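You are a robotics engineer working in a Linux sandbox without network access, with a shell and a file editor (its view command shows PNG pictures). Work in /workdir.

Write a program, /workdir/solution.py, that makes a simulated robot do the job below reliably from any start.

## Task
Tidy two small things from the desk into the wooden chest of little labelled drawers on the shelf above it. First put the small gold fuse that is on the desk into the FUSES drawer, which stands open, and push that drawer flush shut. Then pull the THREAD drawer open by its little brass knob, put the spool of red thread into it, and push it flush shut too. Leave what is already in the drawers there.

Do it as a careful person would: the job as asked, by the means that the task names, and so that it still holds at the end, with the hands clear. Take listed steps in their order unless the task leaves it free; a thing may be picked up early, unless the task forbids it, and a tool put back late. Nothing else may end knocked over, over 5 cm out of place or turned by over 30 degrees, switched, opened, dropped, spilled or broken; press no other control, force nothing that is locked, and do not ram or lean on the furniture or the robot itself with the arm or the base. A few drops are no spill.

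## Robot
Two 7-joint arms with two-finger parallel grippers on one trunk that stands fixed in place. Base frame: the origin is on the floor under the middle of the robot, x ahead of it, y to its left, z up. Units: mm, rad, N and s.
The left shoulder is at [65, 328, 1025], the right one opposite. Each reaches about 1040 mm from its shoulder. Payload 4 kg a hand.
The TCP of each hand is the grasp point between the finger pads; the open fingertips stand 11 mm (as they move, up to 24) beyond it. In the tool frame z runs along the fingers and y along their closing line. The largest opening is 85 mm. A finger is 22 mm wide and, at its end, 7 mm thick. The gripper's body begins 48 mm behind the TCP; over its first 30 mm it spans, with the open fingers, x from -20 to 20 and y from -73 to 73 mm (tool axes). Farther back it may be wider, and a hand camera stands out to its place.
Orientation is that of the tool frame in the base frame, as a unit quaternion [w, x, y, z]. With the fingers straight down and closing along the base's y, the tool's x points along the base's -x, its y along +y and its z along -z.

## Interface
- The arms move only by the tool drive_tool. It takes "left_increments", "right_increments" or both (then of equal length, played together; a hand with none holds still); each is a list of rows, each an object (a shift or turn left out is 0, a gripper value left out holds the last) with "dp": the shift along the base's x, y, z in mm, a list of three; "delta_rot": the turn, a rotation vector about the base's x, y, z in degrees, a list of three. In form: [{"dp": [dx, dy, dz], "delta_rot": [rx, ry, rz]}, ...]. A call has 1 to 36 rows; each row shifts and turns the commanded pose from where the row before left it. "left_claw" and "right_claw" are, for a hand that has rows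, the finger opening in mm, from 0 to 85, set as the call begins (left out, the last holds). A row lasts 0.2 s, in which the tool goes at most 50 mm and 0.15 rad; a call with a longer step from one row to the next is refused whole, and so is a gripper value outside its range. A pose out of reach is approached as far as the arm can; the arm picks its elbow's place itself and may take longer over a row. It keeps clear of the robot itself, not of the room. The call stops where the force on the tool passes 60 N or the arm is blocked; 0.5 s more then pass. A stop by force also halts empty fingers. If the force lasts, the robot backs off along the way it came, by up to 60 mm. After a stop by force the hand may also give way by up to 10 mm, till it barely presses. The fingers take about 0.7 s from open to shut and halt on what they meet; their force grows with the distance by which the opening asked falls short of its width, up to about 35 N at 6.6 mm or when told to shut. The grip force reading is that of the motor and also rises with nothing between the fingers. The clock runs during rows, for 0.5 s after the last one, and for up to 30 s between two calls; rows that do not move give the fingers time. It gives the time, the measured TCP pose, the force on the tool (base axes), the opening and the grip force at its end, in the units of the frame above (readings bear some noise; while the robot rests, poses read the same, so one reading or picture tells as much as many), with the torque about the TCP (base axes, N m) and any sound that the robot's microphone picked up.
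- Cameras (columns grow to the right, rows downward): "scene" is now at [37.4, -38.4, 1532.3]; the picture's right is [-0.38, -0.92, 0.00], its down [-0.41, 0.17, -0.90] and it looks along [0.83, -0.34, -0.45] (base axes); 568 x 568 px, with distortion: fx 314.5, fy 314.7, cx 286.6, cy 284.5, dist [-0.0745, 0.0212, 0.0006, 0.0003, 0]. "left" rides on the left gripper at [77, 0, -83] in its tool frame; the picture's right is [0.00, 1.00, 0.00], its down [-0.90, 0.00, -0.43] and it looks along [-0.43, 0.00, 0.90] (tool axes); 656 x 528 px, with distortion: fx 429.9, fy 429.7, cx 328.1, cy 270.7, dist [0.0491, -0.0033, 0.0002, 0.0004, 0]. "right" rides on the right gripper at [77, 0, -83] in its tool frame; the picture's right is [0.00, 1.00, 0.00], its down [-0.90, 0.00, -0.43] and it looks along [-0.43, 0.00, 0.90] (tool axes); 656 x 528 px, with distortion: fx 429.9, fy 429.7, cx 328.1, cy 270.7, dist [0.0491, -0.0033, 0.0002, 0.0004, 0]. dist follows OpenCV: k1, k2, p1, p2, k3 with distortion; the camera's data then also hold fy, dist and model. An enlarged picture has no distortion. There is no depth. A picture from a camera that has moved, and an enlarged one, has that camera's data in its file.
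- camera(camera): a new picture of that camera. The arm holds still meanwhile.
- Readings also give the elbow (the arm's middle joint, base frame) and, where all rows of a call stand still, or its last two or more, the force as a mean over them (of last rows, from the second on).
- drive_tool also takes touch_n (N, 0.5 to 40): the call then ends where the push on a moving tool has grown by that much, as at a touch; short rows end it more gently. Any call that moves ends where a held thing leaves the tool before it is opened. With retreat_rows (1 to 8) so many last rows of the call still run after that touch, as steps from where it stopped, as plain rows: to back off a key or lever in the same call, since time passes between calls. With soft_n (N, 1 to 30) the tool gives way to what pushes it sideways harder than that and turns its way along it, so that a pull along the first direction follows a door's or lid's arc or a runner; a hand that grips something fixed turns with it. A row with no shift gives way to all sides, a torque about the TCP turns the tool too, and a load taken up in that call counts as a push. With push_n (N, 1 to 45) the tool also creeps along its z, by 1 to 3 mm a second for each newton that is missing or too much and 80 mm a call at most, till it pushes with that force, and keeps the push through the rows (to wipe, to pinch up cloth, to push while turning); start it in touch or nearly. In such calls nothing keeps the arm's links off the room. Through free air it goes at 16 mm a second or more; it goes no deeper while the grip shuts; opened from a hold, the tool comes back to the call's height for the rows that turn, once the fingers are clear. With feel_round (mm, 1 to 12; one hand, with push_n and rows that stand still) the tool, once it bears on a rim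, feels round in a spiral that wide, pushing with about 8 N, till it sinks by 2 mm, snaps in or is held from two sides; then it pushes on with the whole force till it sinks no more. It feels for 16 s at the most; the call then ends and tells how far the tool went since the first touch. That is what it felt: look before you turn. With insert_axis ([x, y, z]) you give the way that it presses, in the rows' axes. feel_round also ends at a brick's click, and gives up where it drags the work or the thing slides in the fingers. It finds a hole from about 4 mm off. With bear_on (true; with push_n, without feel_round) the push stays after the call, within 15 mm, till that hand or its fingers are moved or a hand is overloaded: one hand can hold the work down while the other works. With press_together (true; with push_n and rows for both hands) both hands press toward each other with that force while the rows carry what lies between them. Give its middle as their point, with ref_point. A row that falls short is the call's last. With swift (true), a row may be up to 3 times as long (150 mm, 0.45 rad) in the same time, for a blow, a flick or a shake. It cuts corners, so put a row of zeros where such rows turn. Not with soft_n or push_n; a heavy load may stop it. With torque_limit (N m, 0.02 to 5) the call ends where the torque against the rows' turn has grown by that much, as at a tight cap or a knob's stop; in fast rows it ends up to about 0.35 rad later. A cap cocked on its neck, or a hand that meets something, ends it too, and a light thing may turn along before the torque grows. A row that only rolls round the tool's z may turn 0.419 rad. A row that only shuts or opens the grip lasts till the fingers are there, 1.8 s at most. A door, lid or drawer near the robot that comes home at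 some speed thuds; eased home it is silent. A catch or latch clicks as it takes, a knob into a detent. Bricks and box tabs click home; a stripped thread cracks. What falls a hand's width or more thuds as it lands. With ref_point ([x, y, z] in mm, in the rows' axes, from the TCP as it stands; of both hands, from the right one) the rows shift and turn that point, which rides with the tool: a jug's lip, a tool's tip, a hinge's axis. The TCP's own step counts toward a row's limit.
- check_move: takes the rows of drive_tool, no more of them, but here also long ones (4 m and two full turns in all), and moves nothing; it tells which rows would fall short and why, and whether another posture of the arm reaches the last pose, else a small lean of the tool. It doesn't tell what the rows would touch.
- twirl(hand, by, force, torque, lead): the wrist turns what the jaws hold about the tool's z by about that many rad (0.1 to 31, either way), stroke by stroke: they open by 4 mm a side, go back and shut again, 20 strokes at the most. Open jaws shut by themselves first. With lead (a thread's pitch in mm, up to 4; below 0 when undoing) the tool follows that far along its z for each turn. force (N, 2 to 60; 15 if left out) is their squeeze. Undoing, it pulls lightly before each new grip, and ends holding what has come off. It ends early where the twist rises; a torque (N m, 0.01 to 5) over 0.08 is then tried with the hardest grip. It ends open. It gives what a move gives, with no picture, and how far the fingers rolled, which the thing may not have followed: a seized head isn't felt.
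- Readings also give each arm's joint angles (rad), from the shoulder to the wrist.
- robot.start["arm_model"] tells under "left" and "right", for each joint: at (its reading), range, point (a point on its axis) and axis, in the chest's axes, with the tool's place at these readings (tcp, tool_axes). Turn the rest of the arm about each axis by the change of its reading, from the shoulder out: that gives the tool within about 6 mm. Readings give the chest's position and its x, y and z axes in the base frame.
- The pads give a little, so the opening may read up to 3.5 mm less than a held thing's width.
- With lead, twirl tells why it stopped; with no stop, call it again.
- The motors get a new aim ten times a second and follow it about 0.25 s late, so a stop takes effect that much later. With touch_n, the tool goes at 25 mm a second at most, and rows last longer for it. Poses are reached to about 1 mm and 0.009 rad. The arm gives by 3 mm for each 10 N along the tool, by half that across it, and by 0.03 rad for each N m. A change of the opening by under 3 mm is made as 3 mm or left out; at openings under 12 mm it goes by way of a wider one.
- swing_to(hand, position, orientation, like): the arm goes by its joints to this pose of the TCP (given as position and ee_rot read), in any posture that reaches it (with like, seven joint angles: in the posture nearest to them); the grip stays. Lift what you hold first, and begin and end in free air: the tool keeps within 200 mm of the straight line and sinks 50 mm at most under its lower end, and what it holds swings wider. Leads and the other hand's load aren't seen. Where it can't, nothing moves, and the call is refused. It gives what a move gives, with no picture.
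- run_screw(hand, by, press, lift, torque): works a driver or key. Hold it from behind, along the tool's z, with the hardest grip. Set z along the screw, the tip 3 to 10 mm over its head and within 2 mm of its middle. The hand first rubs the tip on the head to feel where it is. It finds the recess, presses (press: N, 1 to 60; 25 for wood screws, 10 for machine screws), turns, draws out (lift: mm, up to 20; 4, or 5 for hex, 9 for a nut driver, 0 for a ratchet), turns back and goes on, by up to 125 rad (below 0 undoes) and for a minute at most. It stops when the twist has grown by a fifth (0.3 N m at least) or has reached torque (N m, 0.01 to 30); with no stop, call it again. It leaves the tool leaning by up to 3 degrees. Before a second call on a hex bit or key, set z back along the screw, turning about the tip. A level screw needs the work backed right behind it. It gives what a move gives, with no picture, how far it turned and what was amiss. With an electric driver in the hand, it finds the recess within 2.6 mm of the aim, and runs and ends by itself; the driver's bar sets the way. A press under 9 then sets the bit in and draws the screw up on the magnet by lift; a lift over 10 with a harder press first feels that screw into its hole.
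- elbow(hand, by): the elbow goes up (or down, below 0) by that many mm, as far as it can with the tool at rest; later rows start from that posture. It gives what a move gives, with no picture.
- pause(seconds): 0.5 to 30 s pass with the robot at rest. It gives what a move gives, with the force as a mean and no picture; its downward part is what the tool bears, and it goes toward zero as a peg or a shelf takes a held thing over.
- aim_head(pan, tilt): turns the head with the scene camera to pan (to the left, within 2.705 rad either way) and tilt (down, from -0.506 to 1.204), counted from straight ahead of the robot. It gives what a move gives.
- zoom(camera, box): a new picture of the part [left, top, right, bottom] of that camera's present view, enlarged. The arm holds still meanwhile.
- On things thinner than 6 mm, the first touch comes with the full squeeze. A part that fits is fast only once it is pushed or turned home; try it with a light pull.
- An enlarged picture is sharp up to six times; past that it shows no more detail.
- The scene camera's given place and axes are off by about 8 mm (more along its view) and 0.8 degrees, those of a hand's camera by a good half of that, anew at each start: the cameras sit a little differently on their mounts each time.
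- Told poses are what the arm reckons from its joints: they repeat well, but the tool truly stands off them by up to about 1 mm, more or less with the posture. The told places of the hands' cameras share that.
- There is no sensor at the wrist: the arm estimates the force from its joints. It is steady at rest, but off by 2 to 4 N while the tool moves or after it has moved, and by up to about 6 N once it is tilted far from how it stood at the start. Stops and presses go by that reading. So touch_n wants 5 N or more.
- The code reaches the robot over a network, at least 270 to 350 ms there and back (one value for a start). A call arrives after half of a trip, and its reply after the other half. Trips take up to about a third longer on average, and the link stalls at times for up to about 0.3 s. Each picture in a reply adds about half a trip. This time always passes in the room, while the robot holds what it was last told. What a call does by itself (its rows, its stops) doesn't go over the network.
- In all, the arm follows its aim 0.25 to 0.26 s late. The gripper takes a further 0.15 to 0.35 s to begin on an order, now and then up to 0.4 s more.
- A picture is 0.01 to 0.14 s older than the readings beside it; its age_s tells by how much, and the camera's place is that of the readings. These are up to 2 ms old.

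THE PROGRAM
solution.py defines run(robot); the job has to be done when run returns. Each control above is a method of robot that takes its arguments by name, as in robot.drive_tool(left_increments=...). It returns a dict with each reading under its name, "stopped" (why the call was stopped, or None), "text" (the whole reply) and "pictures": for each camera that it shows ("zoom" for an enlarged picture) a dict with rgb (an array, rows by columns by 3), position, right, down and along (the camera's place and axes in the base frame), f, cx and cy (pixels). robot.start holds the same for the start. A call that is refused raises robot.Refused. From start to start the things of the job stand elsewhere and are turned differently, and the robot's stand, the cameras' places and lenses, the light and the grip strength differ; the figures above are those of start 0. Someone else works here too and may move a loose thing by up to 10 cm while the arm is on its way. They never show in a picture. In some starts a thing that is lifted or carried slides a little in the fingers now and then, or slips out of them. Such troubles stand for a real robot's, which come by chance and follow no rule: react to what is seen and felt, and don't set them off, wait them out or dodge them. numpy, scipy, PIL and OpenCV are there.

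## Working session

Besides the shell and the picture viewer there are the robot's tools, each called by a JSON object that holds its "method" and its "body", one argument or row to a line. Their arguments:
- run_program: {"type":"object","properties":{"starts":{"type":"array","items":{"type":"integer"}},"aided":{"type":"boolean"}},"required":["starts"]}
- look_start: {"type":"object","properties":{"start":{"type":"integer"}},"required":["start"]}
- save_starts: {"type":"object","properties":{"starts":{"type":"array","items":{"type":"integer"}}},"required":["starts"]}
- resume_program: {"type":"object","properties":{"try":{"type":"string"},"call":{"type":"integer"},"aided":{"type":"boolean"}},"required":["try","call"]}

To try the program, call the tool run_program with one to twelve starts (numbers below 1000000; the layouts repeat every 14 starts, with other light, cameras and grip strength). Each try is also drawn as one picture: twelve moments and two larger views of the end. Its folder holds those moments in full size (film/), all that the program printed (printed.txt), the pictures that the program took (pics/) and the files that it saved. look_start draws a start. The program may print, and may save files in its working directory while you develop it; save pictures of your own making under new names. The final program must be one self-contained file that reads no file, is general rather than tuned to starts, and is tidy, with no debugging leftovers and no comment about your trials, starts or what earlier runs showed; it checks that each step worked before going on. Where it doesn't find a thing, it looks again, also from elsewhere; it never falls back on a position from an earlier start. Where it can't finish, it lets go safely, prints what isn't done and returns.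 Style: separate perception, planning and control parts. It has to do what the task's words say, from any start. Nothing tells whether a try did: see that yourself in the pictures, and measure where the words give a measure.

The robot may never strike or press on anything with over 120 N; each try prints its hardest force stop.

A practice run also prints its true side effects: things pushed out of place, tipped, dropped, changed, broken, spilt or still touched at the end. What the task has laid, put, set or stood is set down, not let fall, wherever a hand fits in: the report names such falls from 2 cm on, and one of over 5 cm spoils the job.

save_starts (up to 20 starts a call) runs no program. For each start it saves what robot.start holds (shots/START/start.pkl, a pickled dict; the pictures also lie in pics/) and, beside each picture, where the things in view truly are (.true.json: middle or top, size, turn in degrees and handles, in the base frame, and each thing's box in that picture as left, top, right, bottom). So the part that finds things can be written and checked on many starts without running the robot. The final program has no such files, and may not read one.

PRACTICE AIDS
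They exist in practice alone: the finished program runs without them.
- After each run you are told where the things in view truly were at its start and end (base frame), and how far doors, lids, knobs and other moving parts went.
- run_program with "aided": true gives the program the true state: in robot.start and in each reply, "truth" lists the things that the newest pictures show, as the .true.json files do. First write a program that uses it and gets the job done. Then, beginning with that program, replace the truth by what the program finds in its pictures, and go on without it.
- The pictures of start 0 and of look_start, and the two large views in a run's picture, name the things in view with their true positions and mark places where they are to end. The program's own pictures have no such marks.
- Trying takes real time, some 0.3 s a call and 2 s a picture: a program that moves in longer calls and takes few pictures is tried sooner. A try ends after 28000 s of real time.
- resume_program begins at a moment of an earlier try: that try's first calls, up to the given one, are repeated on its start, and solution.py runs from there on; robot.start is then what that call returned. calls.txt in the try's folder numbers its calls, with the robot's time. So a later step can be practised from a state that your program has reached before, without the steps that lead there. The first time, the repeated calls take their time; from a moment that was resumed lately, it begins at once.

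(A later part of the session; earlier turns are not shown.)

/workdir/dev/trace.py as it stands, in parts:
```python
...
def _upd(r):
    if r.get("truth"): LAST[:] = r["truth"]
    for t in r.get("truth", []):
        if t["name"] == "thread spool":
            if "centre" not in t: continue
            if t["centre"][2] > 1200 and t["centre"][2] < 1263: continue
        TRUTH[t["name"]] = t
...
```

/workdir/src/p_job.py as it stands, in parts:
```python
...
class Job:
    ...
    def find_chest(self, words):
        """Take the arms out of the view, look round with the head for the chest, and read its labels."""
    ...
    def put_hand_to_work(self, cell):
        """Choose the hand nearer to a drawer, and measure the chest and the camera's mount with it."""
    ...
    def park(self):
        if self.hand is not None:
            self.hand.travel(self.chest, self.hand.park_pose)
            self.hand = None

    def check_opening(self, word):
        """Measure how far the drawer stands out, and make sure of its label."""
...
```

```bash
cd /workdir && cat src/g_plan.py src/m_control.py
```

```text
# ======================================================================================
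# Planning: grips, and places in a drawer
# ======================================================================================

PAD_SPARE = 7.0     # by which a thing may stand off its place and still be caught by the pads
MAP_DOUBT = 12.0    # by which the desk's map may make the other things too large
SLANTS = (0.0, 7.0, -7.0, 14.0, -14.0)      # of the fingers against a lying thing


@dataclass
class Hold:
    """A thing as it sits between the fingers."""
    kind: Kind
    pose: Pose      # in the tool frame
    width: float

    @property
    def widest(self):
        return max(self.width, 2 * self.kind.radius)

    @property
    def release_opening(self):
        return round(self.width + 5.0)

    @property
    def bite(self):
        """How far the pads reach past the thing's axis, near the end that they hold."""
        ends = self.pose.out(np.outer([-1.0, 1.0], UP) * (self.kind.half_height - 5.0))
        return fingertip(self.width) - ends[np.abs(ends[:, 0]).argmin(), 2]

    def points(self):
        return self.pose.out(self.kind.points())


@dataclass
class Grip:
    hold: Hold
    pose: Pose
    opening: int
    clearance: float
    for_drawer: bool    # whether the thing can go into the drawer as it is then held
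    cost: float
    high: Pose = None


@dataclass
class Placing:
    front: Pose
    over: Pose
    low: Pose
    pitch: float


def standing_hold(kind, pitch, height, flipped=False):
    """The hold on a standing thing with the pads' lowest corner at that height, and nearly on its axis."""
    sign, level = (-1.0 if flipped else 1.0), height - kind.half_height
    width = 2 * max(radius for _, radius, *ends in kind.parts if max(sign * np.array(ends)) > level + 1.0)
    axes, slope, length = tool_axes(0.0, pitch), np.tan(np.radians(np.clip(pitch, 1.0, 89.0))), kind.half_height - level
    beyond = max(0.0, PAD_SPARE - length * slope) - max(0.0, PAD_SPARE - length / slope)
    tool = Pose([beyond, 0.0, level] - axes @ [-PAD_HALF_WIDTH, 0.0, fingertip(width)], axes)
    return Hold(kind, Pose(tool.into(np.zeros(3)), axes.T @ turn("x", 180.0 * flipped)), width)


def standing_grips(arm, kind, thing, drawer_pitch):
    """Ways to take a standing thing: the hold, the pose, the tilt it will have in the drawer, and a cost."""
    pitches = np.r_[drawer_pitch + np.array([0.0, 4.0, 8.0]), np.arange(88.0, drawer_pitch + 12.0, -9.0)]
    for (rank, height), pitch in product(enumerate(kind.grip_heights), pitches):
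        hold = standing_hold(kind, pitch, height, flipped=thing.axes[2, 2] < 0)
        for swerve in np.arange(-120.0, 121.0, 6.0):
            axes = tool_axes(arm.heading_to(thing.origin) + swerve, pitch)
            pose = Pose(thing.origin - axes @ hold.pose.origin, axes)
            yield hold, pose, abs(pitch - drawer_pitch), 0.04 * abs(swerve) + 3.0 * rank


def lying_grips(arm, kind, thing, desk_z, drawer_pitch):
    """The same for a lying thing: by its sides, also with the hand leant over, or by its ends, also askew."""
    def lowered(hold, axes, way):
        pose = Pose(thing.origin - axes @ hold.pose.origin, axes)
        lowest = pose.out(np.vstack(finger_parts(round(hold.width) + 4)))[:, 2].min()
        pose = pose.shifted((desk_z + 2.5 - lowest) * way / way[2])
        return replace(hold, pose=Pose(pose.into(thing.origin), hold.pose.axes)), pose

    def cost(hold, ahead, slant):
        swerve = wrap(heading_of(ahead) - arm.heading_to(thing.origin))
        return 0.04 * abs(swerve) + 0.4 * abs(slant) + max(0.0, 7.0 - hold.bite) ** 2

    for flipped in (False, True):
        top = thing.axes[:, 2] * (-1.0 if flipped else 1.0)
        side = unit(np.cross(UP, top))
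        for pitch, lean in product((drawer_pitch, drawer_pitch - 8.0, 10.0, 0.0, -15.0, -30.0, -45.0), SLANTS):
            frame = np.c_[np.cross(side, top), side, top] @ turn("z", lean)
            hold = standing_hold(kind, pitch, kind.lying_grip, flipped)
            hold, pose = lowered(hold, frame @ tool_axes(0.0, pitch), frame[:, 0])
            if hold.bite > 2.0:
                yield hold, pose, abs(pitch - drawer_pitch), cost(hold, top, lean)
        for pitch, skew in product(np.arange(85.0, 20.0, -15.0), SLANTS):
            axes = tool_axes(heading_of(side), pitch)
            hold = Hold(kind, Pose(np.zeros(3), axes.T @ thing.axes), 2 * kind.half_height)
            hold, pose = lowered(hold, axes, axes[:, 2])
            yield hold, pose.spun(thing.origin, skew), 90.0, cost(hold, side, skew)


def all_grips(arm, kind, thing, desk_z, drawer_pitch):
    if is_lying(thing):
        return lying_grips(arm, kind, thing, desk_z, drawer_pitch)
    return standing_grips(arm, kind, thing, drawer_pitch)


def raised(arm, chest, pose, shape):
    """The pose lifted clear of the clutter as far as the shelf and the arm's reach allow, or None."""
    for rise in (TRAVEL_HEIGHT, 155.0, 120.0, 90.0):
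        steps = between([pose, pose.shifted(rise * UP)], 40.0)
        if all(arm.spare_reach(step) > 0.0 and room_at(arm, chest, step, shape[::5]) > 12.0 for step in [pose] + steps):
            return steps[-1]
    return None


def plan_grips(arm, chest, desk, kind, thing, drawer_pitch, failed):
    """Grips, best first: clear of the other things, unlike those that failed, and at the pitch for the drawer."""
    grips, desk_z = [], desk.frame.origin[2]
    for hold, pose, tilt, cost in all_grips(arm, kind, thing, desk_z, drawer_pitch):
        doubt = sum(np.exp(-(shift / 40.0) ** 2 - (spin / 0.3) ** 2) for shift, spin in map(pose.distance, failed))
        cost += (300.0 * doubt + (15.0 * tilt / kind.max_tilt if tilt <= kind.max_tilt else 90.0)
                 + 0.05 * max(0.0, 60.0 - arm.spare_reach(pose)))
        width = 2 * np.abs(pose.into(thing.out(kind.points()))[:, 1]).max() if is_lying(thing) else hold.width
        for play in (8.0, 4.0) if arm.spare_reach(pose) > 0.0 else ():
            opening = round(width + 2 * play)
            points = pose.out(hand_points(opening))
            behind_fingers = pose.into(points)[:, 2] < -30.0
            clearance = min(desk.gaps(points).min(), points[behind_fingers, 2].min() - desk_z)
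            grips.append(Grip(hold, pose, opening, clearance, tilt <= kind.max_tilt,
                              cost + 0.4 * max(0.0, 14.0 - clearance) ** 2 + 8.0 - play))
    for grip in sorted((grip for grip in grips if grip.clearance > -MAP_DOUBT), key=lambda grip: grip.cost):
        grip.high = raised(arm, chest, grip.pose, hand_points(grip.opening))
        if grip.high is not None:
            yield grip


def plan_moves_aside(arm, chest, desk, grip, drawer_pitch):
    """Poses (high, low), best first, that set a thing down where it can be taken anew for the drawer."""
    kind, middle = grip.hold.kind, grip.pose.out(grip.hold.pose.origin)
    spot = np.r_[desk.roomiest_spot()[:2], middle[2]]
    shape, options = hand_points(grip.opening), []
    for spin in np.arange(-120.0, 121.0, 15.0):
        low = grip.pose.spun(middle, spin).shifted(spot - middle)
        high, clearance = raised(arm, chest, low, shape), desk.gaps(low.out(shape)).min()
        if high is not None and clearance > 5.0:
            again = all_grips(arm, kind, Pose(spot, low.axes @ grip.hold.pose.axes), desk.frame.origin[2], drawer_pitch)
            ease = max(min(arm.spare_reach(pose), 60.0) - 7.5 * cost for _, pose, tilt, cost in again if tilt == 0.0)
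            options.append((0.1 * abs(spin) - min(ease, 40.0) - min(clearance, 20.0), high, low))
    return [option[1:] for option in sorted(options, key=lambda option: option[0])]


class DrawerMap:
    """An open drawer from above, in its own frame: what a hand must keep over, and a thing beside."""

    XS, YS = np.arange(-60.0, 200.0), np.arange(-130.0, 131.0)
    MARGIN = 2.5

    def __init__(self, opening, spools):
        x, y = np.meshgrid(self.XS, self.YS, indexing="ij")
        side, margin = np.abs(y), self.MARGIN
        to_walls = np.minimum(x - DRAWER_WALL, DRAWER_HALF_WIDTH - DRAWER_WALL - side)
        to_spools = np.min([np.hypot(x - a, y - b) - SPOOL.radius for a, b in spools] + [to_walls + 99.0], axis=0)
        self.gap = np.minimum(to_walls, to_spools)
        on_drawer = (x > -margin) & (side < DRAWER_HALF_WIDTH + margin)
        self.ground = margin + np.select([on_drawer & (to_walls < margin), to_spools < margin, on_drawer],
                                         [RIM_Z, FLOOR_Z + 2 * SPOOL.half_height, FLOOR_Z], KNOB_Z + KNOB_RADIUS)
        off_knob = np.abs(y - CELL[0] * np.round(y / CELL[0])) - KNOB_RADIUS
        self.overhung = x > opening - 2 * margin - KNOB_LENGTH * (off_knob < 2 * margin)

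    def read(self, layer, places, points):
        """The layer's values under the points, for each of the places that they are moved to."""
        i, j = (np.clip(np.round(places[:, None, k] + points[None, :, k] - span[0]).astype(int), 0, len(span) - 1)
                for k, span in enumerate((self.XS, self.YS)))
        return layer[i, j]


def underside(points, depth):
    """The lowest of the points in each small square of the ground, within that depth of the very lowest."""
    points = points[np.argsort(points[:, 2])]
    points = points[points[:, 2] < points[0, 2] + depth]
    return points[np.unique(np.round(points[:, 0] / 2.0) * 1000 + np.round(points[:, 1] / 2.0), return_index=True)[1]]


def plan_placings(arm, chest, cell, spools, hold_at):
    """Ways, best first, to let a thing go low and upright on free floor; hold_at gives the hold for a pitch."""
    drawer, opening = chest.drawer(cell), chest.openings[cell]
    chart, natural = DrawerMap(opening, spools), wrap(arm.heading_to(drawer.origin) - chest.heading)
    grid = np.dstack(np.meshgrid(np.arange(20.0, opening - 10.0, 2.0), np.arange(-28.0, 29.0))).reshape(-1, 2)
    roomy = chart.read(chart.gap, grid, np.zeros((1, 2)))[:, 0]
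    grid = grid[roomy > min(hold_at(30.0).kind.radius + 1.0, roomy.max() - 1.0) + max(0.0, roomy.max() - 25.0)]
    options = []
    for pitch in np.arange(15.0, 50.0, 3.0):
        hold = hold_at(pitch)
        shape = np.vstack([hand_points(hold.release_opening), *finger_parts(round(hold.width))[::5]])
        for yaw in np.arange(-54.0, 55.0, 6.0):
            axes = tool_axes(yaw, pitch)
            hand, thing = ((points - hold.pose.origin) @ axes.T for points in (shape, hold.points()))
            tilt = np.degrees(np.arccos(min(1.0, abs((axes @ hold.pose.axes)[2, 2]))))
            over_z = RIM_Z + max(14.0 - thing[:, 2].min(), 6.0 - hand[:, 2].min())

            def tool_at(x, y, z):
                return Pose(drawer.out([x, y, z] - axes @ hold.pose.origin), drawer.axes @ axes)

            if arm.spare_reach(tool_at(30.0, 0.0, over_z)) < -10.0:
                continue
            gaps = chart.read(chart.gap, grid, underside(thing, 50.0)).min(1)
            places, gaps = grid[gaps > 1.5], gaps[gaps > 1.5]
            both = np.vstack([hand, thing])
            upper = both[(both[:, 0] > -25.0) & (both[:, 2] + over_z > CELL[1] + KNOB_Z - KNOB_RADIUS - 5.0)]
            free = ~chart.read(chart.overhung, places, upper[::3]).any(1)
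            places, gaps, lower = places[free], gaps[free], underside(hand, 45.0)
            rest_z = FLOOR_Z - thing[:, 2].min()
            low_z = np.maximum((chart.read(chart.ground, places, lower) - lower[:, 2]).max(1), rest_z + 1.0)
            costs = (low_z - rest_z + 0.25 * np.maximum(0.0, 11.0 - gaps) ** 2 + 12.0 * (tilt / hold.kind.max_tilt) ** 2
                     + 0.03 * abs(yaw - natural))
            for k in np.argsort(costs)[:150:3]:
                over, low = tool_at(*places[k], over_z), tool_at(*places[k], low_z[k])
                front = over.shifted(-(places[k, 0] + 85.0) * drawer.axes[:, 0])
                spare = arm.spare_reach(over)
                if spare > 0.0:
                    cost = costs[k] + 0.2 * max(0.0, 15.0 - spare)
                    options.append((cost, shape, hold, Placing(front, over, low, pitch)))
    for _, shape, hold, placing in sorted(options, key=lambda option: option[0]):
        if all(arm.spare_reach(pose) > 0.0 and room_at(arm, chest, pose, np.vstack([shape, hold.points()])) > 1.5
               for pose in between([placing.low, placing.low, placing.over, placing.front], 15.0)):
            yield placing


# ======================================================================================
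# Control
# ======================================================================================

PARK_HEADING = 32.0     # outward
MAX_ROWS = 36
BUMP = 14.0
EMPTY_OPENING = 12.0
ROUGHLY = 10.0          # by which a move away from something may fall short


class Link:
    """The calls to the robot, with its newest readings."""

    def __init__(self, robot):
        self.robot, self.start, self.readings = robot, robot.start, robot.start

    def call(self, name, **arguments):
        try:
            reply = getattr(self.robot, name)(**arguments)
        except self.robot.Refused as refusal:
            raise NoWay(f"{name} was refused: {refusal}") from None
        if "left_position" in reply and name != "check_move":
            self.readings = reply
        return reply


class Head:
    def __init__(self, link):
        self.link = link

    def look(self, pan, tilt):
        self.link.call("aim_head", pan=float(np.radians(pan)), tilt=float(np.radians(tilt)))
        return View(self.link.call("camera", camera="scene")["pictures"]["scene"])

    def enlarge(self, view, points):
        """A closer picture of the part of the present view that holds the points."""
        pixels = view.project(points)
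        half = min(np.ptp(pixels, axis=0).max(), view.size.min() - 2) / 2
        middle = np.clip((pixels.min(0) + pixels.max(0)) / 2, half, view.size - 1 - half)
        box = [int(value) for value in np.r_[middle - half, middle + half]]
        return View(self.link.call("zoom", camera="scene", box=box)["pictures"]["zoom"])


class Hand:
    """One arm with its gripper and its camera."""

    def __init__(self, link, side):
        self.link, self.side, self.arm = link, side, Arm(link.start, side)
        self.mount_error = np.zeros(6)
        self.hold = None
        self.park_posture = self.arm.untwisted(PARK_HEADING * np.sign(self.arm.shoulder[1]), PARK_BENDS)
        self.park_pose = self.arm.tool_at(self.park_posture)

    def reading(self, name):
        return np.array(self.link.readings[f"{self.side}_{name}"], float)

    @property
    def pose(self):
        return Pose(self.reading("position"), Rotation.from_quat(np.roll(self.reading("ee_rot"), -1)).as_matrix())

    @property
    def opening(self):
        return float(self.reading("opening"))

    @property
    def shape(self):
        points = hand_points(round(self.opening))
        return points if self.hold is None else np.vstack([points, self.hold.points()])

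    @property
    def middle_line(self):
        """Points from the fingers along the hand and the forearm to the elbow."""
        wrist = self.arm.wrist(self.pose)
        return np.vstack([np.linspace(self.pose.origin, wrist, 7), np.linspace(wrist, self.reading("elbow"), 7)])

    def look(self):
        view = View(self.link.call("camera", camera=self.side)["pictures"][self.side], self.mount_error)
        view.hide([self.pose.out(part) for part in finger_parts(round(self.opening))])
        return view

    # ---- the fingers

    def set_opening(self, opening):
        self.hold = None
        self.link.call("drive_tool", **{f"{self.side}_increments": [{}], f"{self.side}_claw": float(opening)})

    def close_on(self, hold):
        """Shut the fingers; tells whether they met something as wide as the thing."""
        self.set_opening(0.0)
        if hold.width - 8.0 < self.opening < hold.widest + 3.0:
            self.hold = replace(hold, width=max(hold.width, self.opening))
        return self.hold is not None

    def order(self, name, **arguments):
        """Have the arm move, and make sure that what it held is still there; tells why it stopped, or None."""
        stopped = self.link.call(name, **arguments)["stopped"]
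        if self.hold is not None:
            if stopped:
                self.link.call("pause", seconds=0.5)
            if self.opening < EMPTY_OPENING:
                kind, self.hold = self.hold.kind, None
                raise Missed(f"the {kind.name} slipped from the fingers", self.pose.origin)
        return stopped

    # ---- straight moves

    def rows(self, poses):
        return {f"{self.side}_increments": [
            {"dp": (end.origin - start.origin).tolist(),
             "delta_rot": Rotation.from_matrix(end.axes @ start.axes.T).as_rotvec(degrees=True).tolist()}
            for start, end in zip([self.pose] + poses, poses)]}

    def can_follow(self, poses):
        return not self.link.call("check_move", **self.rows(poses)).get(f"{self.side} hand would fall short")

    def drive(self, poses, step=30.0, **options):
        """Go through the poses; tells why the robot stopped, or None."""
        steps = between([self.pose] + poses, step)
        for first in range(0, len(steps), MAX_ROWS):
            stopped = self.order("drive_tool", **self.rows(steps[first:first + MAX_ROWS]), **options)
            if stopped:
                return stopped
        return None

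    def move(self, poses, step=30.0, within=3.0):
        """Go through the poses in free air, and make sure that the last is reached."""
        for way in (poses, poses[-1:]):
            stopped = self.drive(way, step)
            if stopped:
                raise Trouble(f"the {self.side} arm was stopped: {stopped}")
            shift, angle = self.pose.distance(poses[-1])
            if (shift < within and angle < 0.03) or shift > 25.0:
                break
        if max(shift, 100.0 * angle) > max(within, 4.0):
            raise Trouble(f"the {self.side} hand fell {shift:.0f} mm short")

    def rise_to(self, pose):
        """Go straight up to the height of the pose."""
        self.move([Pose(np.r_[self.pose.origin[:2], pose.origin[2]], pose.axes)], step=12.0, within=ROUGHLY)

    # ---- longer ways

    def swing(self, pose, angles):
        """Go by the joints; tells whether the robot took the order."""
        orientation = np.roll(Rotation.from_matrix(pose.axes).as_quat(), 1)
        try:
            stopped = self.order("swing_to", hand=self.side, position=pose.origin.tolist(),
                                 orientation=orientation.tolist(), like=list(map(float, angles)))
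        except NoWay:
            return False
        if stopped:
            raise Trouble(f"the {self.side} arm was stopped: {stopped}")
        return True

    def go_direct(self, chest, goal):
        """Go by the joints, or else in a straight line and back again if that is barred; tells whether it got there."""
        start, angles, laden = self.pose, self.reading("joint angles"), self.hold is not None
        for swings in islice(plan_swings(self.arm, chest, angles, start, goal, self.shape, laden), 4):
            made = list(takewhile(lambda stop: self.swing(*stop), swings))
            if made:
                return len(made) == len(swings)
        if not self.can_follow([goal]):
            return False
        if self.drive([goal], touch_n=BUMP):
            self.drive([start])
        return self.pose.distance(goal)[0] < 4.0 and self.pose.distance(goal)[1] < 0.04

    def travel(self, chest, goal):
        """Go to the goal round the chest, its shelf and the idle arm; tells whether there was a way."""
        for rank in (0, 0, 1, 5, 20):
            way = next(islice(routes(self.arm, chest, self.pose, goal, self.shape), rank, None), None)
            if way is None:
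                return False
            if all(self.go_direct(chest, pose) for pose in way):
                return True
        return False

    def views_from(self, chest, poses):
        """A picture from each of the poses that can be reached."""
        return (self.look() for pose in poses if self.travel(chest, pose))
```

```bash
cd /workdir && cat dev/lib.py dev/t25.py dev/t26.py dev/t27.py dev/build.sh dev/trace.py dev/sum.sh dev/inside.py; find runs -name '*.png' | grep -v film.png | head -50; ls shots/0 shots/0/pics
```

```text
import glob,sys,json
import numpy as np
from PIL import Image
src=''.join(open(f).read() for f in sorted(glob.glob('/workdir/src/[a-z]_*.py')))
exec(compile(src,'sol','exec'))
from cam import load
from common import truth,frame
import common
np.set_printoptions(precision=2,suppress=True,linewidth=160)
def save(a,n='m'): Image.fromarray(np.clip(a,0,255).astype(np.uint8)).save(f'/workdir/pics/{n}.png')
def tile(ims,cols):
    ims=[np.dstack([i]*3) if i.ndim==2 else i for i in ims]
    h=max(i.shape[0] for i in ims);w=max(i.shape[1] for i in ims)
    W=np.zeros((h*((len(ims)+cols-1)//cols),w*cols,3),np.uint8)
    for k,i in enumerate(ims): W[h*(k//cols):h*(k//cols)+i.shape[0],w*(k%cols):w*(k%cols)+i.shape[1]]=np.clip(i,0,255)
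    return W
def true_chest(s):
    o,R=frame(s%14); return Chest(o+R@[24,0,1289],heading_of(R[:,0]),[(i,j) for i in range(-1,5) for j in range(4)],{(0,0):110.})
import pickle
def groups(run):
    m=pickle.load(open(f'/workdir/runs/{run}/meta.pkl','rb'))
    calls=[int(l.split()[0]) for l in open(f'/workdir/runs/{run}/trace.txt') if l.split()[1] in('camera','zoom')]
    F=dict(zip(calls,[f for f in sorted(glob.glob(f'/workdir/runs/{run}/pics/*.png')) if '/000_' not in f]))
    for kind,side,ns,T,op in m['groups']:
        c=Chest(*m['chest'],dict(op)); c.names=m['cells']
        yield kind,[hview(F[n],m['mount'][side].copy()) for n in ns],T,c
RUNS=['007_start8','008_start21','009_start14','009_start15','009_start16','009_start19']

def tool_of(v):
    A=np.array([[0,1,0],[-.9031,0,-.4294],[-.4294,0,.9031]]).T
    R=v.told.axes@A.T; return Pose(v.told.origin-R@[77,0,-83],R)
def hview(f,mount,w=85):
    v=View(load(f),mount); v.hide([tool_of(v).out(p) for p in finger_parts(w)]); return v
def looks(run):
    """every hand look of a traced run: (meta dict, View)"""
    m=pickle.load(open(f'/workdir/runs/{run}/meta.pkl','rb'))
    calls=[int(l.split()[0]) for l in open(f'/workdir/runs/{run}/trace.txt') if len(l.split())>1 and l.split()[1] in('camera','zoom')]
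    F=dict(zip(calls,[f for f in sorted(glob.glob(f'/workdir/runs/{run}/pics/*.png')) if '/000_' not in f]))
    for g in m['groups']:
        g['file']=F[g['n']]; g['tool']=Pose(*g['tool']); g['chest']=Chest(*g['chest'])
        if g['hold']: K=FUSE if g['hold'][0]=='fuse' else SPOOL; g['hold']=Hold(K,Pose(*g['hold'][1:]),0)
        yield g
def view_of(g):
    v=View(load(g['file']),g['mount']); v.hide([g['tool'].out(p) for p in finger_parts(round(g['opening']))]); return v
from lib import *
P='/workdir/runs/031_start137/pics/'
T=true_chest(137)
for f in ('009_zoom','014_zoom','019_zoom','024_zoom'):
    v=View(load(P+f+'.png')); b=label_blobs(v); c=guess_chest(v)
    print(f,len(b),c and (T.frame.into(c.origin),c.heading,len(c.cells)))
    if c is None: continue
    for r in (15.,6.):
        n=len(shut_labels(v,c,c.cells,r)[0]); print('  ',r,n,fit_chest([v],c,r),T.frame.into(c.origin),round(c.heading,1),v.mount_error)
    print('  ',read_drawers(v,c,['FUSES','THREAD']),c.openings,len(c.cells))
m=np.zeros(6); ims=[]
for n in (27,30,33,35,38,42,45):
    v=hview(P+'%03d_right.png'%n,m); print(n,len(shut_labels(v,c,c.cells,32.)[0]),len(shut_labels(v,T,T.cells,15.)[0])); ims.append(cv2.resize(v.rgb,None,fx=.6,fy=.6))
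save(tile(ims[:6],3))
from lib import *
import os
seen=set(); E=[]
for d in sorted(glob.glob('/workdir/runs/*_start*')):
    s=int(d.split('start')[1]); Z=sorted(glob.glob(d+'/pics/*_zoom.png'))
    if s in seen or not Z or int(os.path.basename(d)[:3])<7: continue
    seen.add(s); T=true_chest(s); v=View(load(Z[0])); c=guess_chest(v)
    if c is None or not all(fit_chest([v],c,r) for r in (15.,6.)): print(s,'nofit'); continue
    cells=read_drawers(v,c,['FUSES','THREAD'])
    cell=min(c.cells,key=lambda k:np.linalg.norm(c.slot(k).origin-T.origin)); e=T.frame.into(c.slot(cell).origin); E.append([*e,wrap(c.heading-T.heading)])
    th=(cell[0]-1,cell[1]); m=measure_opening(v,c,th)
    if len(Z)>1 or len(cells)<2 or np.abs(e).max()>19: print(s,s%14,len(Z),e.round(),len(cells),m and round(word_likeness(v,m[1],'THREAD'),2))
E=np.array(E); print(len(E),E.mean(0),E.std(0),np.abs(E).max(0))
from lib import *
ims=[]
for f in ('009_zoom','014_zoom','024_zoom'):
    v=View(load('/workdir/runs/031_start137/pics/'+f+'.png')); c=guess_chest(v); [fit_chest([v],c,r) for r in (15.,6.)]
    p=label_patch(v,c.slot((-2,-3)),11,0.5); ims.append(cv2.resize(p,None,fx=2,fy=2)); print(measure_label(v,c.slot((-2,-3)),6.),measure_opening(v,c,(-2,-3)))
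save(tile(ims,3))
#!/bin/bash
cd /workdir; cat src/[a-z]_*.py dev/trace.py "$@" > solution.py; python3 -m py_compile solution.py
# ---- development trace
import json, pickle, time, traceback
np.set_printoptions(precision=1, suppress=True, linewidth=200)
_log = open("trace.txt", "w"); _n = [0]; TRUTH = {}
def LOG(*a):
    print(*a, file=_log, flush=True)
LAST = []
def _upd(r):
    if r.get("truth"): LAST[:] = r["truth"]
    for t in r.get("truth", []):
        if t["name"] == "thread spool":
            if "centre" not in t: continue
            if t["centre"][2] > 1200 and t["centre"][2] < 1263: continue
        TRUTH[t["name"]] = t
_call = Link.call
def _traced(self, name, **a):
    _n[0] += 1; q0 = self.readings.get(a.get("hand", "") + "_joint angles"); t0 = self.readings["time_s"]
    try: r = _call(self, name, **a)
    except Trouble as e:
        LOG(_n[0], name, "REFUSED", str(e)[20:100], np.round(a.get("position", 0)), np.round(a.get("like", 0), 1).tolist()); raise
    _upd(r)
    side = a.get("hand") or ("left" if "left_increments" in a else "right" if "right_increments" in a else None)
    opts = {k: v for k, v in a.items() if "increments" not in k and k not in ("position", "orientation", "like", "hand")}
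    if name == "check_move":
        if any("short" in k for k in r): LOG(_n[0], name, r["text"][:160])
    elif side:
        LOG(_n[0], name[:5], side[0], len(a.get(side + "_increments", [])), opts or "", "t", r["time_s"], r[side + "_position"], "F", r[side + "_wrist_force"], "op", r[side + "_opening"],
            "q", np.round(r[side + "_joint angles"], 1).tolist(), "elz", round(r[side + "_elbow"][2]), r["stopped"] or "", ("dq %.2f off %.2f dt %.1f" % (np.abs(np.array(a["like"]) - q0).max(), np.abs(np.array(a["like"]) - r[side + "_joint angles"]).max(), r["time_s"] - t0)) if "like" in a else "", *[x for x in r["text"].split("\n") if "heard" in x])
    else: LOG(_n[0], name, opts)
    return r
Link.call = _traced
_t0 = time.process_time()
def _true(name):
    t = TRUTH.get(name); return None if t is None else np.array(t["centre"])
_NAME = {"fuse": "plug fuse", "spool": "thread spool"}
META = {"groups": []}; JOB = []
def _hook(owner, name, after):
    f = getattr(owner, name) if not isinstance(owner, dict) else owner[name]
    def g(*a, **k):
        n0 = _n[0]
        try: r = f(*a, **k)
        except Trouble as e:
            LOG("##", name, "raised", type(e).__name__, e); raise
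        try: after(r, n0, *a, **k)
        except Exception: LOG("## hook failed", traceback.format_exc()[-300:])
        return r
    if isinstance(owner, dict): owner[name] = g
    else: setattr(owner, name, g)
def _err(kind, p):
    t = _true(_NAME[kind.name]); return None if t is None else (p - t).round(1)
def _cal(r, n0, job, cell):
    JOB[:] = [job]; t = TRUTH.get("fuses drawer")
    if t and _n[0] > n0:
        a = unit(t["axis"]); o = np.array(t["handles"][0]) - a * t["now"]; c = job.chest
        LOG("## cal", job.hand.side, c.slot(job.cells["FUSES"]).into(o) - [-24, 0, -30], round(wrap(c.heading - heading_of(-a)), 2), job.hand.mount_error.round(2).tolist())
_hook(Job, "put_hand_to_work", _cal)
_hook(Job, "check_opening", lambda r, n0, job, word: LOG("## opening", word, round(r, 1), TRUTH.get(word.lower() + " drawer", {}).get("now")))
_hook(Job, "survey", lambda r, n0, job, kind, spot: LOG("## survey", kind.name, spot, "z", job.desk_z, r and ("free", round(float(r.desk.stands_free), 2), "lying" if is_lying(r.thing) else float(r.thing.axes[2, 2]), "err", _err(kind, r.thing.origin))))
def _gr(r, n0, job, site, dp):
    g = r; kind = site.kind; LOG("## grip", kind.name, "head", round(wrap(heading_of(g.pose.axes[:, 2]) - job.chest.heading)), "pitch", round(np.degrees(np.arcsin(-g.pose.axes[2, 2]))), "/", dp, "op", g.opening, "clear %.1f cost %.0f" % (g.clearance, g.cost), g.for_drawer)
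_hook(Job, "choose_grip", _gr)
for _k in ("pick_up", "set_down", "put_in", "pull_open", "push_shut", "locate"): _hook(Job, _k, lambda r, n0, *a, _k=_k: LOG("##", _k, "done; cpu", round(time.process_time() - _t0)))
_hook(globals(), "find_things", lambda r, n0, v, kind, *a: LOG("#  find", [(s.pose.origin[:2].round().tolist(), round(float(s.promise), 2), "L" * int(is_lying(s.pose))) for s in r[:3]]))
_hook(globals(), "fit_resting", lambda r, n0, vs, t, kind, st: (len(vs) > 1 or len(st) == 1) and LOG("## fit", len(vs), r.pose.origin, round(r.likeness, 2), "L" * int(is_lying(r.pose)), _err(kind, r.pose.origin)))
_hook(Job, "look_inside", lambda r, n0, job, word: LOG("## inside", word, [(t["name"][:6], job.chest.drawer(job.cells[word]).into(t["centre"]).round().tolist(), t.get("tilt")) for t in LAST if t["name"] in ("thread spool", "plug fuse") and "centre" in t and t["centre"][2] > 1200 and abs(job.chest.drawer(job.cells[word]).into(t["centre"])[1]) < 50]))
_hook(globals(), "changed_area", lambda r, n0, *a: LOG("## inside changed", r))
_hook(globals(), "standing_spools", lambda r, n0, *a: LOG("## spools", np.round(r, 1).tolist()))
def _lg(self, opening, f=Hand.set_opening):
    job = JOB[0]; h = self.hold; cell = [c for c, o in job.chest.openings.items() if o > 50 and self.pose.origin[2] > 1200]
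    if h is not None and cell:
        d = job.chest.drawer(cell[0]); P = d.into(self.pose.out(h.points())); t = _true(_NAME[h.kind.name])
        LOG("## release", h.kind.name, "at", d.into(self.pose.out(h.pose.origin)), "fall %.1f" % (P[:, 2].min() - FLOOR_Z), "pitch", round(np.degrees(np.arcsin(-self.pose.axes[2, 2]))), "yaw", round(wrap(heading_of(self.pose.axes[:, 2]) - job.chest.heading)))
    if h is not None and not cell: LOG("## release on desk", self.pose.out(h.points())[:, 2].min() - job.desk_z)
    f(self, opening)
Hand.set_opening = _lg
def _look(self, f=Hand.look):
    v = f(self); job = JOB[0] if JOB else None
    if job:
        if self.hold and _true(_NAME[self.hold.kind.name]) is not None:
            t = TRUTH[_NAME[self.hold.kind.name]]; LOG("## held off", np.array(t["centre"]) - self.pose.out(self.hold.pose.origin), "tilt", t.get("tilt"), "op", self.opening)
        META["groups"].append(dict(n=_n[0], side=self.side, mount=self.mount_error.copy(), opening=self.opening, tool=(self.pose.origin, self.pose.axes), by=[s.name for s in traceback.extract_stack()[-4:-1]],
            hold=self.hold and (self.hold.kind.name, self.hold.pose.origin, self.hold.pose.axes), chest=(job.chest.origin, job.chest.heading, job.chest.cells, dict(job.chest.openings)), cells=job.cells, desk_z=job.desk_z, truth=dict(TRUTH)))
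        pickle.dump(META, open("meta.pkl", "wb"))
    return v
Hand.look = _look
_run = run
def run(robot):
    _upd(robot.start)
    try: _run(robot)
    except Exception: print(traceback.format_exc()[-900:])
#!/bin/bash
# key lines of traces
for r in "$@"; do echo "== $r: $(grep -c ' swing ' /workdir/runs/$r/trace.txt) swings, max twist $(grep -oE ' q \[[^]]*\]' /workdir/runs/$r/trace.txt | tr -d 'q[],' | awk '{for(i=1;i<=7;i+=2){v=$i<0?-$i:$i; if(v>m[i])m[i]=v}} END{print m[1],m[3],m[5],m[7]}')"
grep -E "^## ($PAT|grip|release|inside|held|hook|.*raised)|REFUSED|check_move" /workdir/runs/$r/trace.txt | sed -E 's/^## //; s/array\(//g; s/np.float64//g; s/, /,/g; s/ +/ /g' | cut -c1-150; grep -oE "heard.{0,60}" /workdir/runs/$r/trace.txt; done
"""montage of the looks into the drawers for runs"""
import sys, glob, json, numpy as np
from PIL import Image, ImageDraw
rows=[]
for r in sys.argv[1:]:
    row=[]
    for j in sorted(glob.glob(f'/workdir/runs/{r}/pics/*_[lr]*.json')):
        if 'true' in j: continue
        d=json.load(open(j))
        if d['position'][2]>1330 and d['along'][2]<-0.66 and d['position'][2]<1520 and '000_' not in j:
            im=Image.open(j[:-5]+'.png').convert('RGB').crop((178,120,478,420)).resize((200,200))
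            ImageDraw.Draw(im).text((2,2),r[-8:]+' '+j.split('/')[-1][:3],fill=(0,255,255))
            row.append(im)
    rows.append(row[-7:])
W=Image.new('RGB',(200*max(map(len,rows)),200*len(rows)))
for i,row in enumerate(rows):
    for k,im in enumerate(row): W.paste(im,(200*k,200*i))
W.save('/workdir/pics/m.png')
shots/0:
pics
start.pkl

shots/0/pics:
000_left.json
000_left.png
000_left.true.json
000_right.json
000_right.png
000_right.true.json
000_scene.json
000_scene.png
000_scene.true.json
```

```bash
cd /workdir && cat src/f_arm.py
```

```text
# ======================================================================================
# Planning: the arm and the room that it needs
# ======================================================================================

CAMERA_PLACE, CAMERA_ALONG = np.array([77.0, 0.0, -83.0]), unit([-0.43, 0.0, 0.90])
LINK_RADIUS, IDLE_ARM_RADIUS = 50.0, 90.0
MAX_BEND = 112.0
STIFFNESS = np.array([2.0, 0.0, 5.0, 0.0, 0.7, 0.0, 0.7])     # of each joint, against leaving its easy angle
EASY_BENDS, PARK_BENDS = (0.3, 1.5, 0.7), (-0.3, 2.15, 0.7)
HUB_BENDS = ((-0.15, 2.3, -0.25), (-0.25, 1.95, 0.25))      # with the wrist bent a little up, and a little down
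LADEN_STAGE = 1.2       # rad; the most that a joint of a laden arm turns in one swing
LADEN_TWIST = 0.8       # rad; the most that its wrist is twisted while it bends over
TRAVEL_HEIGHT = 190.0   # of the fingers, over the clutter on the desk
CLOSE_EYES = ((-215.0, -45.0, 340.0), (-185.0, 65.0, 340.0), (-50.0, 50.0, 330.0), (-80.0, -60.0, 330.0))
SIDE_EYES = ((-60.0, -170.0, 330.0), (-90.0, -290.0, 315.0), (-330.0, 0.0, 310.0),
             (-90.0, 290.0, 315.0), (-60.0, 170.0, 330.0))


def looking_at(target, heading, pitch, distance, roll=0.0):
    """The tool pose whose camera looks at the target from that distance."""
    axes = tool_axes(heading, pitch, roll)
    return Pose(target - axes @ (CAMERA_PLACE + distance * CAMERA_ALONG), axes)


class Arm:
    """The measures of one arm, and its postures with the elbow up."""

    def __init__(self, start, side):
        model = start["arm_model"][side]
        trunk = Pose(np.array(start["chest position"]), np.array(start["chest axes"]).T)
        self.pivots, self.axes = trunk.out(model["point"]), np.array([unit(trunk.axes @ a) for a in model["axis"]])
        self.angles, self.limits = np.array(model["at"]), np.array(model["range"]).T + [[0.02], [-0.02]]
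        self.tool = Pose(trunk.out(model["tcp"]), trunk.axes @ np.array(model["tool_axes"]).T)
        self.shoulder = self.pivots[1]
        links = np.diff([*self.pivots[1::2], self.tool.origin], axis=0)
        self.upper, self.fore, self.hand = np.linalg.norm(links, axis=1)
        self.idle_arm = None    # points along the middle of the other arm

    def untwisted(self, heading, bends):
        """Joint angles with the whole arm in one upright plane, and shoulder, elbow and wrist bent by so much."""
        shoulder, elbow, wrist = bends
        return np.array([np.radians(heading) * self.axes[0, 2], shoulder, 0.0, elbow, 0.0, wrist, 0.0])

    def tool_at(self, angles):
        origin, axes = self.tool.origin, self.tool.axes
        spins = Rotation.from_rotvec(self.axes * (angles - self.angles)[:, None]).as_matrix()
        for pivot, spin in zip(self.pivots[::-1], spins[::-1]):
            origin, axes = pivot + spin @ (origin - pivot), spin @ axes
        return Pose(origin, axes)

    def postures(self, pose):
        """Joint angles for the pose with the elbow up, the least twisted first."""
        easy = self.untwisted(self.heading_to(pose.origin), EASY_BENDS)

        def misses(angles):
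            tool = self.tool_at(angles)
            return np.r_[tool.origin - pose.origin, 150.0 * (tool.axes - pose.axes).ravel(),
                         STIFFNESS * (angles - easy)]

        found = []
        for wrist in ((0, 0.7, 0), (1.3, -0.7, -1.3), (-1.3, -0.7, 1.3), (0, 0.7, 2.4), (0, 0.7, -2.4)):
            fit = least_squares(misses, np.r_[easy[:4], wrist], bounds=self.limits, max_nfev=40, ftol=1e-4)
            if np.abs(fit.fun[:12]).max() < 4.0 and all(np.abs(fit.x - other).max() > 0.5 for other in found):
                found.append(fit.x)
        return sorted(found, key=lambda angles: np.sum((angles - easy)[::2] ** 4))

    def heading_to(self, point):
        return heading_of(point - self.shoulder)

    def wrist(self, pose):
        return pose.origin - self.hand * pose.axes[:, 2]

    def elbow(self, pose):
        span = self.wrist(pose) - self.shoulder
        length, along = np.linalg.norm(span), unit(span)
        ahead = min((self.upper ** 2 - self.fore ** 2 + length ** 2) / (2 * length), self.upper)
        return self.shoulder + ahead * along + np.sqrt(self.upper ** 2 - ahead ** 2) * unit(UP - along[2] * along)

    def bend(self, pose):
        return np.degrees(np.arccos(np.clip(unit(self.wrist(pose) - self.elbow(pose)) @ pose.axes[:, 2], -1, 1)))

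    def spare_reach(self, pose):
        """How far the wrist is from the limits of its stretch and fold; below 0 when out of reach."""
        length = np.linalg.norm(self.wrist(pose) - self.shoulder)
        spare = min(self.upper + self.fore - 12.0 - length, length - 265.0)
        return spare if spare < 0 else min(spare, 3.0 * (MAX_BEND - self.bend(pose)))

    def link_middles(self, pose):
        return np.linspace(self.wrist(pose), self.elbow(pose), 8)


def chest_boxes(chest):
    """Opposite corners, in the chest's frame, of the wall, the shelf, the knobs and the open drawers."""
    far, lowest = 5000.0, CELL[1] * min(row for _, row in chest.cells)
    boxes = [[(DRAWER_LENGTH, -far, -far), (far, far, far)],
             [(0.0, -far, lowest - SHELF_DROP - BRACKET_DROP), (far, far, far)],
             [(-SHELF_LEDGE, -far, lowest - SHELF_DROP), (far, far, lowest + UNDERSIDE_Z - 5.0)]]
    side, wall, knob = DRAWER_HALF_WIDTH, DRAWER_WALL, KNOB_RADIUS
    for cell in chest.cells:
        opening = chest.openings.get(cell, 0.0)
        parts = [[(-KNOB_LENGTH, -knob, KNOB_Z - knob), (0.0, knob, KNOB_Z + knob)]]
        if opening > 1.0:
            parts += [[(0.0, -side, UNDERSIDE_Z), (wall, side, RIM_Z)],
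                      [(0.0, -side, UNDERSIDE_Z), (opening, wall - side, RIM_Z)],
                      [(0.0, side - wall, UNDERSIDE_Z), (opening, side, RIM_Z)],
                      [(0.0, -side, UNDERSIDE_Z), (opening, side, FLOOR_Z)]]
        boxes += list(np.add(parts, [-opening, *(CELL * cell)]))
    return np.array(boxes)


def chest_clearance(chest, points):
    """The least distance from the points to the chest, its shelf and the wall (up to 90)."""
    local, least = chest.frame.into(points), 90.0
    boxes = chest_boxes(chest)
    near = ((boxes[:, 0] < local.max(0) + least) & (boxes[:, 1] > local.min(0) - least)).all(1)
    for low, high in boxes[near]:
        least = min(least, np.sqrt((np.maximum(np.maximum(low - local, local - high), 0.0) ** 2).sum(1).min()))
    return least


def between(poses, step, spin=0.12):
    """Poses in small steps along the way through the given ones, without the first."""
    steps = []
    for start, end in zip(poses, poses[1:]):
        shift, angle = start.distance(end)
        count = max(1, int(np.ceil(max(shift / step, angle / spin))))
        steps += [start.toward(end, (k + 1) / count) for k in range(count)]
    return steps


def room_at(arm, chest, pose, shape):
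    """The clearance of a hand with that shape, and of its forearm, from the chest and from the idle arm."""
    def clearance(points):
        return min(chest_clearance(chest, points), cdist(points, arm.idle_arm).min() - IDLE_ARM_RADIUS)

    return min(clearance(pose.out(shape)), clearance(arm.link_middles(pose)) - LINK_RADIUS + 10.0)


def way_length(poses):
    return sum(start.distance(end)[0] + 1.0 for start, end in zip(poses, poses[1:]))


def routes(arm, chest, start, goal, shape):
    """Ways from the start to the goal that are in reach and clear: first with a wide berth, and the shortest first."""
    shape = shape[::5]
    room = min(room_at(arm, chest, start, shape), room_at(arm, chest, goal, shape)) - 2.0
    spare = min(0.0, arm.spare_reach(start), arm.spare_reach(goal)) - 1.0
    first, last = chest.frame.into([start.origin, goal.origin])
    middle = (first + last) / 2

    def via(x, y, z, share):
        return Pose(chest.frame.out([x, y, z]), start.toward(goal, share).axes)

    ways = [[]]
    for x in (-130.0, -190.0, -250.0, -320.0, -400.0):
        ways += [[via(x, y, z, share)] for y in (middle[1], middle[1] - 150.0, middle[1] + 150.0)
                 for z in (first[2], middle[2], last[2]) for share in (0.0, 0.5, 1.0)]
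        ways += [[via(min(x, first[0]), first[1], first[2] + rise * (last[2] - first[2]), 0.0),
                  via(min(x, last[0]), last[1], last[2], 1.0)] for rise in (0.0, 0.4)]
    ways.sort(key=lambda way: way_length([start, *way, goal]))
    for berth in (min(room, 42.0), min(room, 15.0)):
        for way in ways:
            steps = between([start, *way, goal], 25.0)
            if all(arm.spare_reach(pose) >= spare for pose in steps) and \
                    all(room_at(arm, chest, pose, shape) >= berth for pose in steps):
                yield [*way, goal]


def swing_is_clear(arm, chest, start, goal, shape):
    """Whether all joints can turn together between two (pose, joint angles), well clear of chest and desk."""
    (first, now), (last, angles) = start, goal
    margin = min(38.0, room_at(arm, chest, first, shape) - 3.0, room_at(arm, chest, last, shape) - 3.0)
    lowest = min(pose.out(shape)[:, 2].min() for pose in (first, last))
    lowest -= np.clip(lowest - USUAL_DESK_Z - CLUTTER_HEIGHT - 20.0, 20.0, 42.0)
    shares = np.linspace(0.0, 1.0, 5 + int(np.abs(angles - now).max() / 0.08))
    offset = first.origin - arm.tool_at(now).origin
    path = (arm.tool_at(now + share * (angles - now)).shifted(offset) for share in shares)
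    return margin > 10.0 and all(np.linalg.norm(pose.origin - first.toward(last, share).origin) < 160.0
                                 and pose.out(shape)[:, 2].min() > lowest
                                 and room_at(arm, chest, pose, shape) > margin - 3.0
                                 for pose, share in zip(path, shares))


def laden_stages(arm, chest, start, goal, shape):
    """The stops by which a laden hand makes a swing, or None; between them the robot leads it in straight lines."""
    (first, now), (last, angles) = start, goal
    if now[5] * angles[5] < 0.0 and max(abs(now[4]), abs(angles[4])) > LADEN_TWIST:
        return None
    postures = np.linspace(now, angles, 2 + int(np.abs(angles - now).max() / LADEN_STAGE))
    stops = [(arm.tool_at(posture), posture) for posture in postures[1:-1]] + [goal]
    berth = min(35.0, room_at(arm, chest, first, shape) - 6.0, room_at(arm, chest, last, shape) - 6.0)
    steps = between([first] + [pose for pose, _ in stops], 25.0)
    return stops if all(room_at(arm, chest, pose, shape) > berth for pose in steps) else None


def plan_swings(arm, chest, now, start, goal, shape, laden):
    """Lists of stops (pose, joint angles), best first, by which to swing to the goal and arrive little twisted.

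    The wrist may turn over on the straight way, or else at a hub before the shoulder, with the arm untwisted.
    """
    heading = arm.heading_to((start.origin + goal.origin) / 2)
    hubs = sorted((arm.untwisted(heading, bends) for bends in HUB_BENDS), key=lambda hub: hub[5] * now[5] < 0.0)
    places = [(start, [now]), *((start.toward(goal, share), None) for share in (0.25, 0.5, 0.75)),
              *((arm.tool_at(hub), [hub]) for hub in hubs), (goal, None)]
    last = len(places) - 1

    @lru_cache(None)
    def stops(k):
        pose, postures = places[k]
        return [(pose, angles) for angles in postures or arm.postures(pose)]

    def ways_to(stop, before):
        for choice, other in enumerate(stops(before)):
            if swing_is_clear(arm, chest, other, stop, shape[::5]) and first_way_to(before, choice) is not None:
                stages = laden_stages(arm, chest, other, stop, shape[::5]) if laden else [stop]
                if stages:
                    yield first_way_to(before, choice) + stages

    @lru_cache(None)
    def first_way_to(k, choice):
        return next((way for before in range(k) for way in ways_to(stops(k)[choice], before)), None) if k else []

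    def cost(way):
        return np.abs(way[-1][1][2::2]).max() + 0.1 * len(way) + way_length([start] + [pose for pose, _ in way]) / 800

    for stop in stops(last)[:1]:
        yield from ways_to(stop, 0)
    yield from sorted((way for rank, stop in enumerate(stops(last)) for before in range(0 if rank else 1, last)
                       for way in ways_to(stop, before)), key=cost)


def first_in_reach(arm, chest, poses):
    """The first of the poses that the arm reaches with the open hand well clear of the chest, or None."""
    shape = hand_points(WIDE_OPEN)[::5]
    return next((pose for pose in poses
                 if arm.spare_reach(pose) > 10.0 and room_at(arm, chest, pose, shape) > 17.0), None)


def label_viewpoints(arm, chest, cell):
    """Poses from which to see the labels near a drawer, turned about all axes to show the camera's mount."""
    middle = np.mean([chest.slot(other).origin for other in chest.cells], axis=0)
    target = 0.55 * chest.slot(cell).origin + 0.45 * middle
    heading = chest.heading + np.clip(wrap(arm.heading_to(target) - chest.heading) / 2, -12.0, 12.0)
    turns = [(0, 12, 0), (-25, 5, 35), (-30, 25, 0), (-25, 0, -40),
             (0, 25, -35), (25, 5, -35), (30, 25, 0), (25, 0, 40)]
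    poses = [first_in_reach(arm, chest, (looking_at(target, heading + share * yaw, share * pitch, distance, roll)
                                         for share in (1.0, 0.6) for distance in (310.0, 270.0)))
             for yaw, pitch, roll in turns]
    return [pose for pose in poses if pose is not None]


def search_viewpoints(arm, chest, focus):
    """Poses from which to look over the desk, beginning near a spot on it: first from afar, then from other sides."""
    first = chest.frame.into(focus)
    spots = [chest.frame.out([x, first[1] + y, first[2]]) for y in (0.0, 250.0, -250.0, 500.0, -500.0)
             for x in ([first[0]] if abs(y) > 300.0 else [first[0], -60.0 if first[0] < -150.0 else -300.0])]
    for swerve, pitches, distances in ((0.0, (30.0, 40.0, 50.0), (560.0, 480.0, 420.0)),
                                       (40.0, (45.0, 35.0, 55.0), (420.0, 480.0)),
                                       (-40.0, (45.0, 35.0, 55.0), (420.0, 480.0))):
        for spot in sorted(spots, key=lambda spot: abs(chest.frame.into(spot)[0] - first[0])):
            pose = first_in_reach(arm, chest, (looking_at(spot, arm.heading_to(spot) + swerve, pitch, distance)
                                               for distance in distances for pitch in pitches))
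            if pose is not None:
                yield pose


def survey_viewpoints(arm, chest, spot, eyes):
    """Poses with the camera at these places about a spot on the desk, to see it and the ground before it."""
    natural = wrap(arm.heading_to(spot) - chest.heading)
    frame = Pose(spot, turn("z", chest.heading + 0.5 * natural))

    def tries(eye):
        for back in (0.0, 60.0, -50.0):
            place = frame.out(np.subtract(eye, [back, 0.0, 0.0]))
            for share in (0.16, 0.08):
                heading = heading_of(frame.axes[:, 0]) - share * eye[1]
                ahead, _, height = (frame.out([-50.0, 0.0, 0.0]) - place) @ turn("z", heading)
                pitch = min(np.degrees(np.arctan2(-height, ahead) + np.arcsin(CAMERA_ALONG[0])), 50.0)
                for more in (0.0, 12.0, -12.0, 22.0):
                    axes = tool_axes(heading, pitch + more)
                    yield Pose(place - axes @ CAMERA_PLACE, axes)

    return [pose for pose in (first_in_reach(arm, chest, tries(eye)) for eye in eyes) if pose is not None]


def drawer_viewpoints(arm, chest, cell):
    """Poses from which to see a drawer's label aslant, together with the labels around it."""
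    drawer = chest.drawer(cell)
    target = (drawer.origin + chest.slot(cell).origin) / 2 + 35.0 * UP
    lean = np.clip(wrap(arm.heading_to(target) - chest.heading), -15.0, 15.0)
    poses = (looking_at(target, chest.heading + yaw, pitch, distance)
             for distance, pitch in ((250.0, 12.0), (290.0, 5.0)) for yaw in (lean, lean - 20.0, lean + 20.0))
    return [pose for pose in poses if first_in_reach(arm, chest, [pose])]


def inside_viewpoints(arm, chest, cell):
    """Poses from which to see down into an open drawer."""
    drawer = chest.drawer(cell)
    target = drawer.out([chest.openings[cell] / 2 + 5.0, 0.0, RIM_Z - 25.0])
    lean = np.clip(wrap(arm.heading_to(target) - chest.heading), -10.0, 10.0)
    poses = (looking_at(target, chest.heading + yaw, pitch, distance) for pitch in (36.0, 30.0, 24.0, 18.0)
             for distance in (190.0, 175.0) for yaw in (lean, lean - 20.0, lean + 20.0))
    return [pose for pose in poses if first_in_reach(arm, chest, [pose])]


def knob_grip(chest, cell, opening):
    """The pose of a hand that holds the knob of a drawer at that opening."""
    axes = tool_axes(chest.heading, 15.0)
    return Pose(chest.drawer(cell, opening).out([-KNOB_HEAD, 0.0, KNOB_Z]) - 12.0 * axes[:, 2], axes)


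def knob_touch(chest, cell, opening):
    """The pose of a shut hand whose fingertips touch the knob of a drawer at that opening."""
    axes = tool_axes(chest.heading, 6.0)
    return Pose(chest.drawer(cell, opening).out([-KNOB_LENGTH, 0.0, KNOB_Z]) - fingertip(0.0) * axes[:, 2], axes)
```

```bash
cd /workdir && cat > dev/chest_only.py <<'EOF'
def run(robot):
    _upd(robot.start)
    job = Job(robot)
    try:
        job.find_chest(["FUSES", "THREAD"])
        job.put_hand_to_work(job.cells["FUSES"])
        job.check_opening("FUSES")
        job.park()
    except Exception:
        print(traceback.format_exc()[-200:])
EOF
dev/build.sh dev/chest_only.py; cat runs/031_start137/printed.txt; cat dev/common.py dev/cam.py; df -h /workdir | tail -1
```

```text
Starting the step anew: the right hand's camera did not make out the chest.
Stopped: the right hand's camera did not make out the chest. Not done: put the fuse into the FUSES drawer; push the FUSES drawer shut; pull the THREAD drawer open and put the spool into it; push the THREAD drawer shut.
import json,pickle,numpy as np
def truth(s):
    T={}
    for c in ['scene','left','right']:
        for t in json.load(open(f'/workdir/shots/{s}/pics/000_{c}.true.json'))['things']: T[t['name']]=t
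    return T
def start(s): return pickle.load(open(f'/workdir/shots/{s}/start.pkl','rb'))
def frame(s):
    """origin: shut FUSES knob (z=0), u into wall, v left"""
    t=truth(s)['fuses drawer']; a=np.array(t['axis']); a/=np.linalg.norm(a)
    o=np.array(t['handles'][0])-a*t['now']; o[2]=0
    u=-a; v=np.cross([0,0,1],u)
    return o,np.c_[u,v,[0,0,1]]
import json,numpy as np,cv2
from PIL import Image
def load(f):
    d=json.load(open(f.replace('.png','.json'))); d={k:(np.array(v) if isinstance(v,list) else v) for k,v in d.items()}
    d['rgb']=np.array(Image.open(f).convert('RGB')); return d
def KD(p): return np.array([[p['f'],0,p['cx']],[0,p.get('fy',p['f']),p['cy']],[0,0,1.]]),np.array(p.get('dist',np.zeros(5)),float)
def axes(p): return np.array([p['right'],p['down'],p['along']])
def proj(p,X):
    K,D=KD(p); X=(np.reshape(X,(-1,3))-p['position'])@axes(p).T
    return cv2.projectPoints(X,np.zeros(3),np.zeros(3),K,D)[0][:,0]
def rays(p,uv):
    K,D=KD(p); n=cv2.undistortPoints(np.array(uv,float).reshape(-1,1,2),K,D)[:,0]
    r=np.c_[n,np.ones(len(n))]@axes(p); return r/np.linalg.norm(r,axis=1)[:,None]
/dev/vda        252G  1.6G   80G   2% /
```

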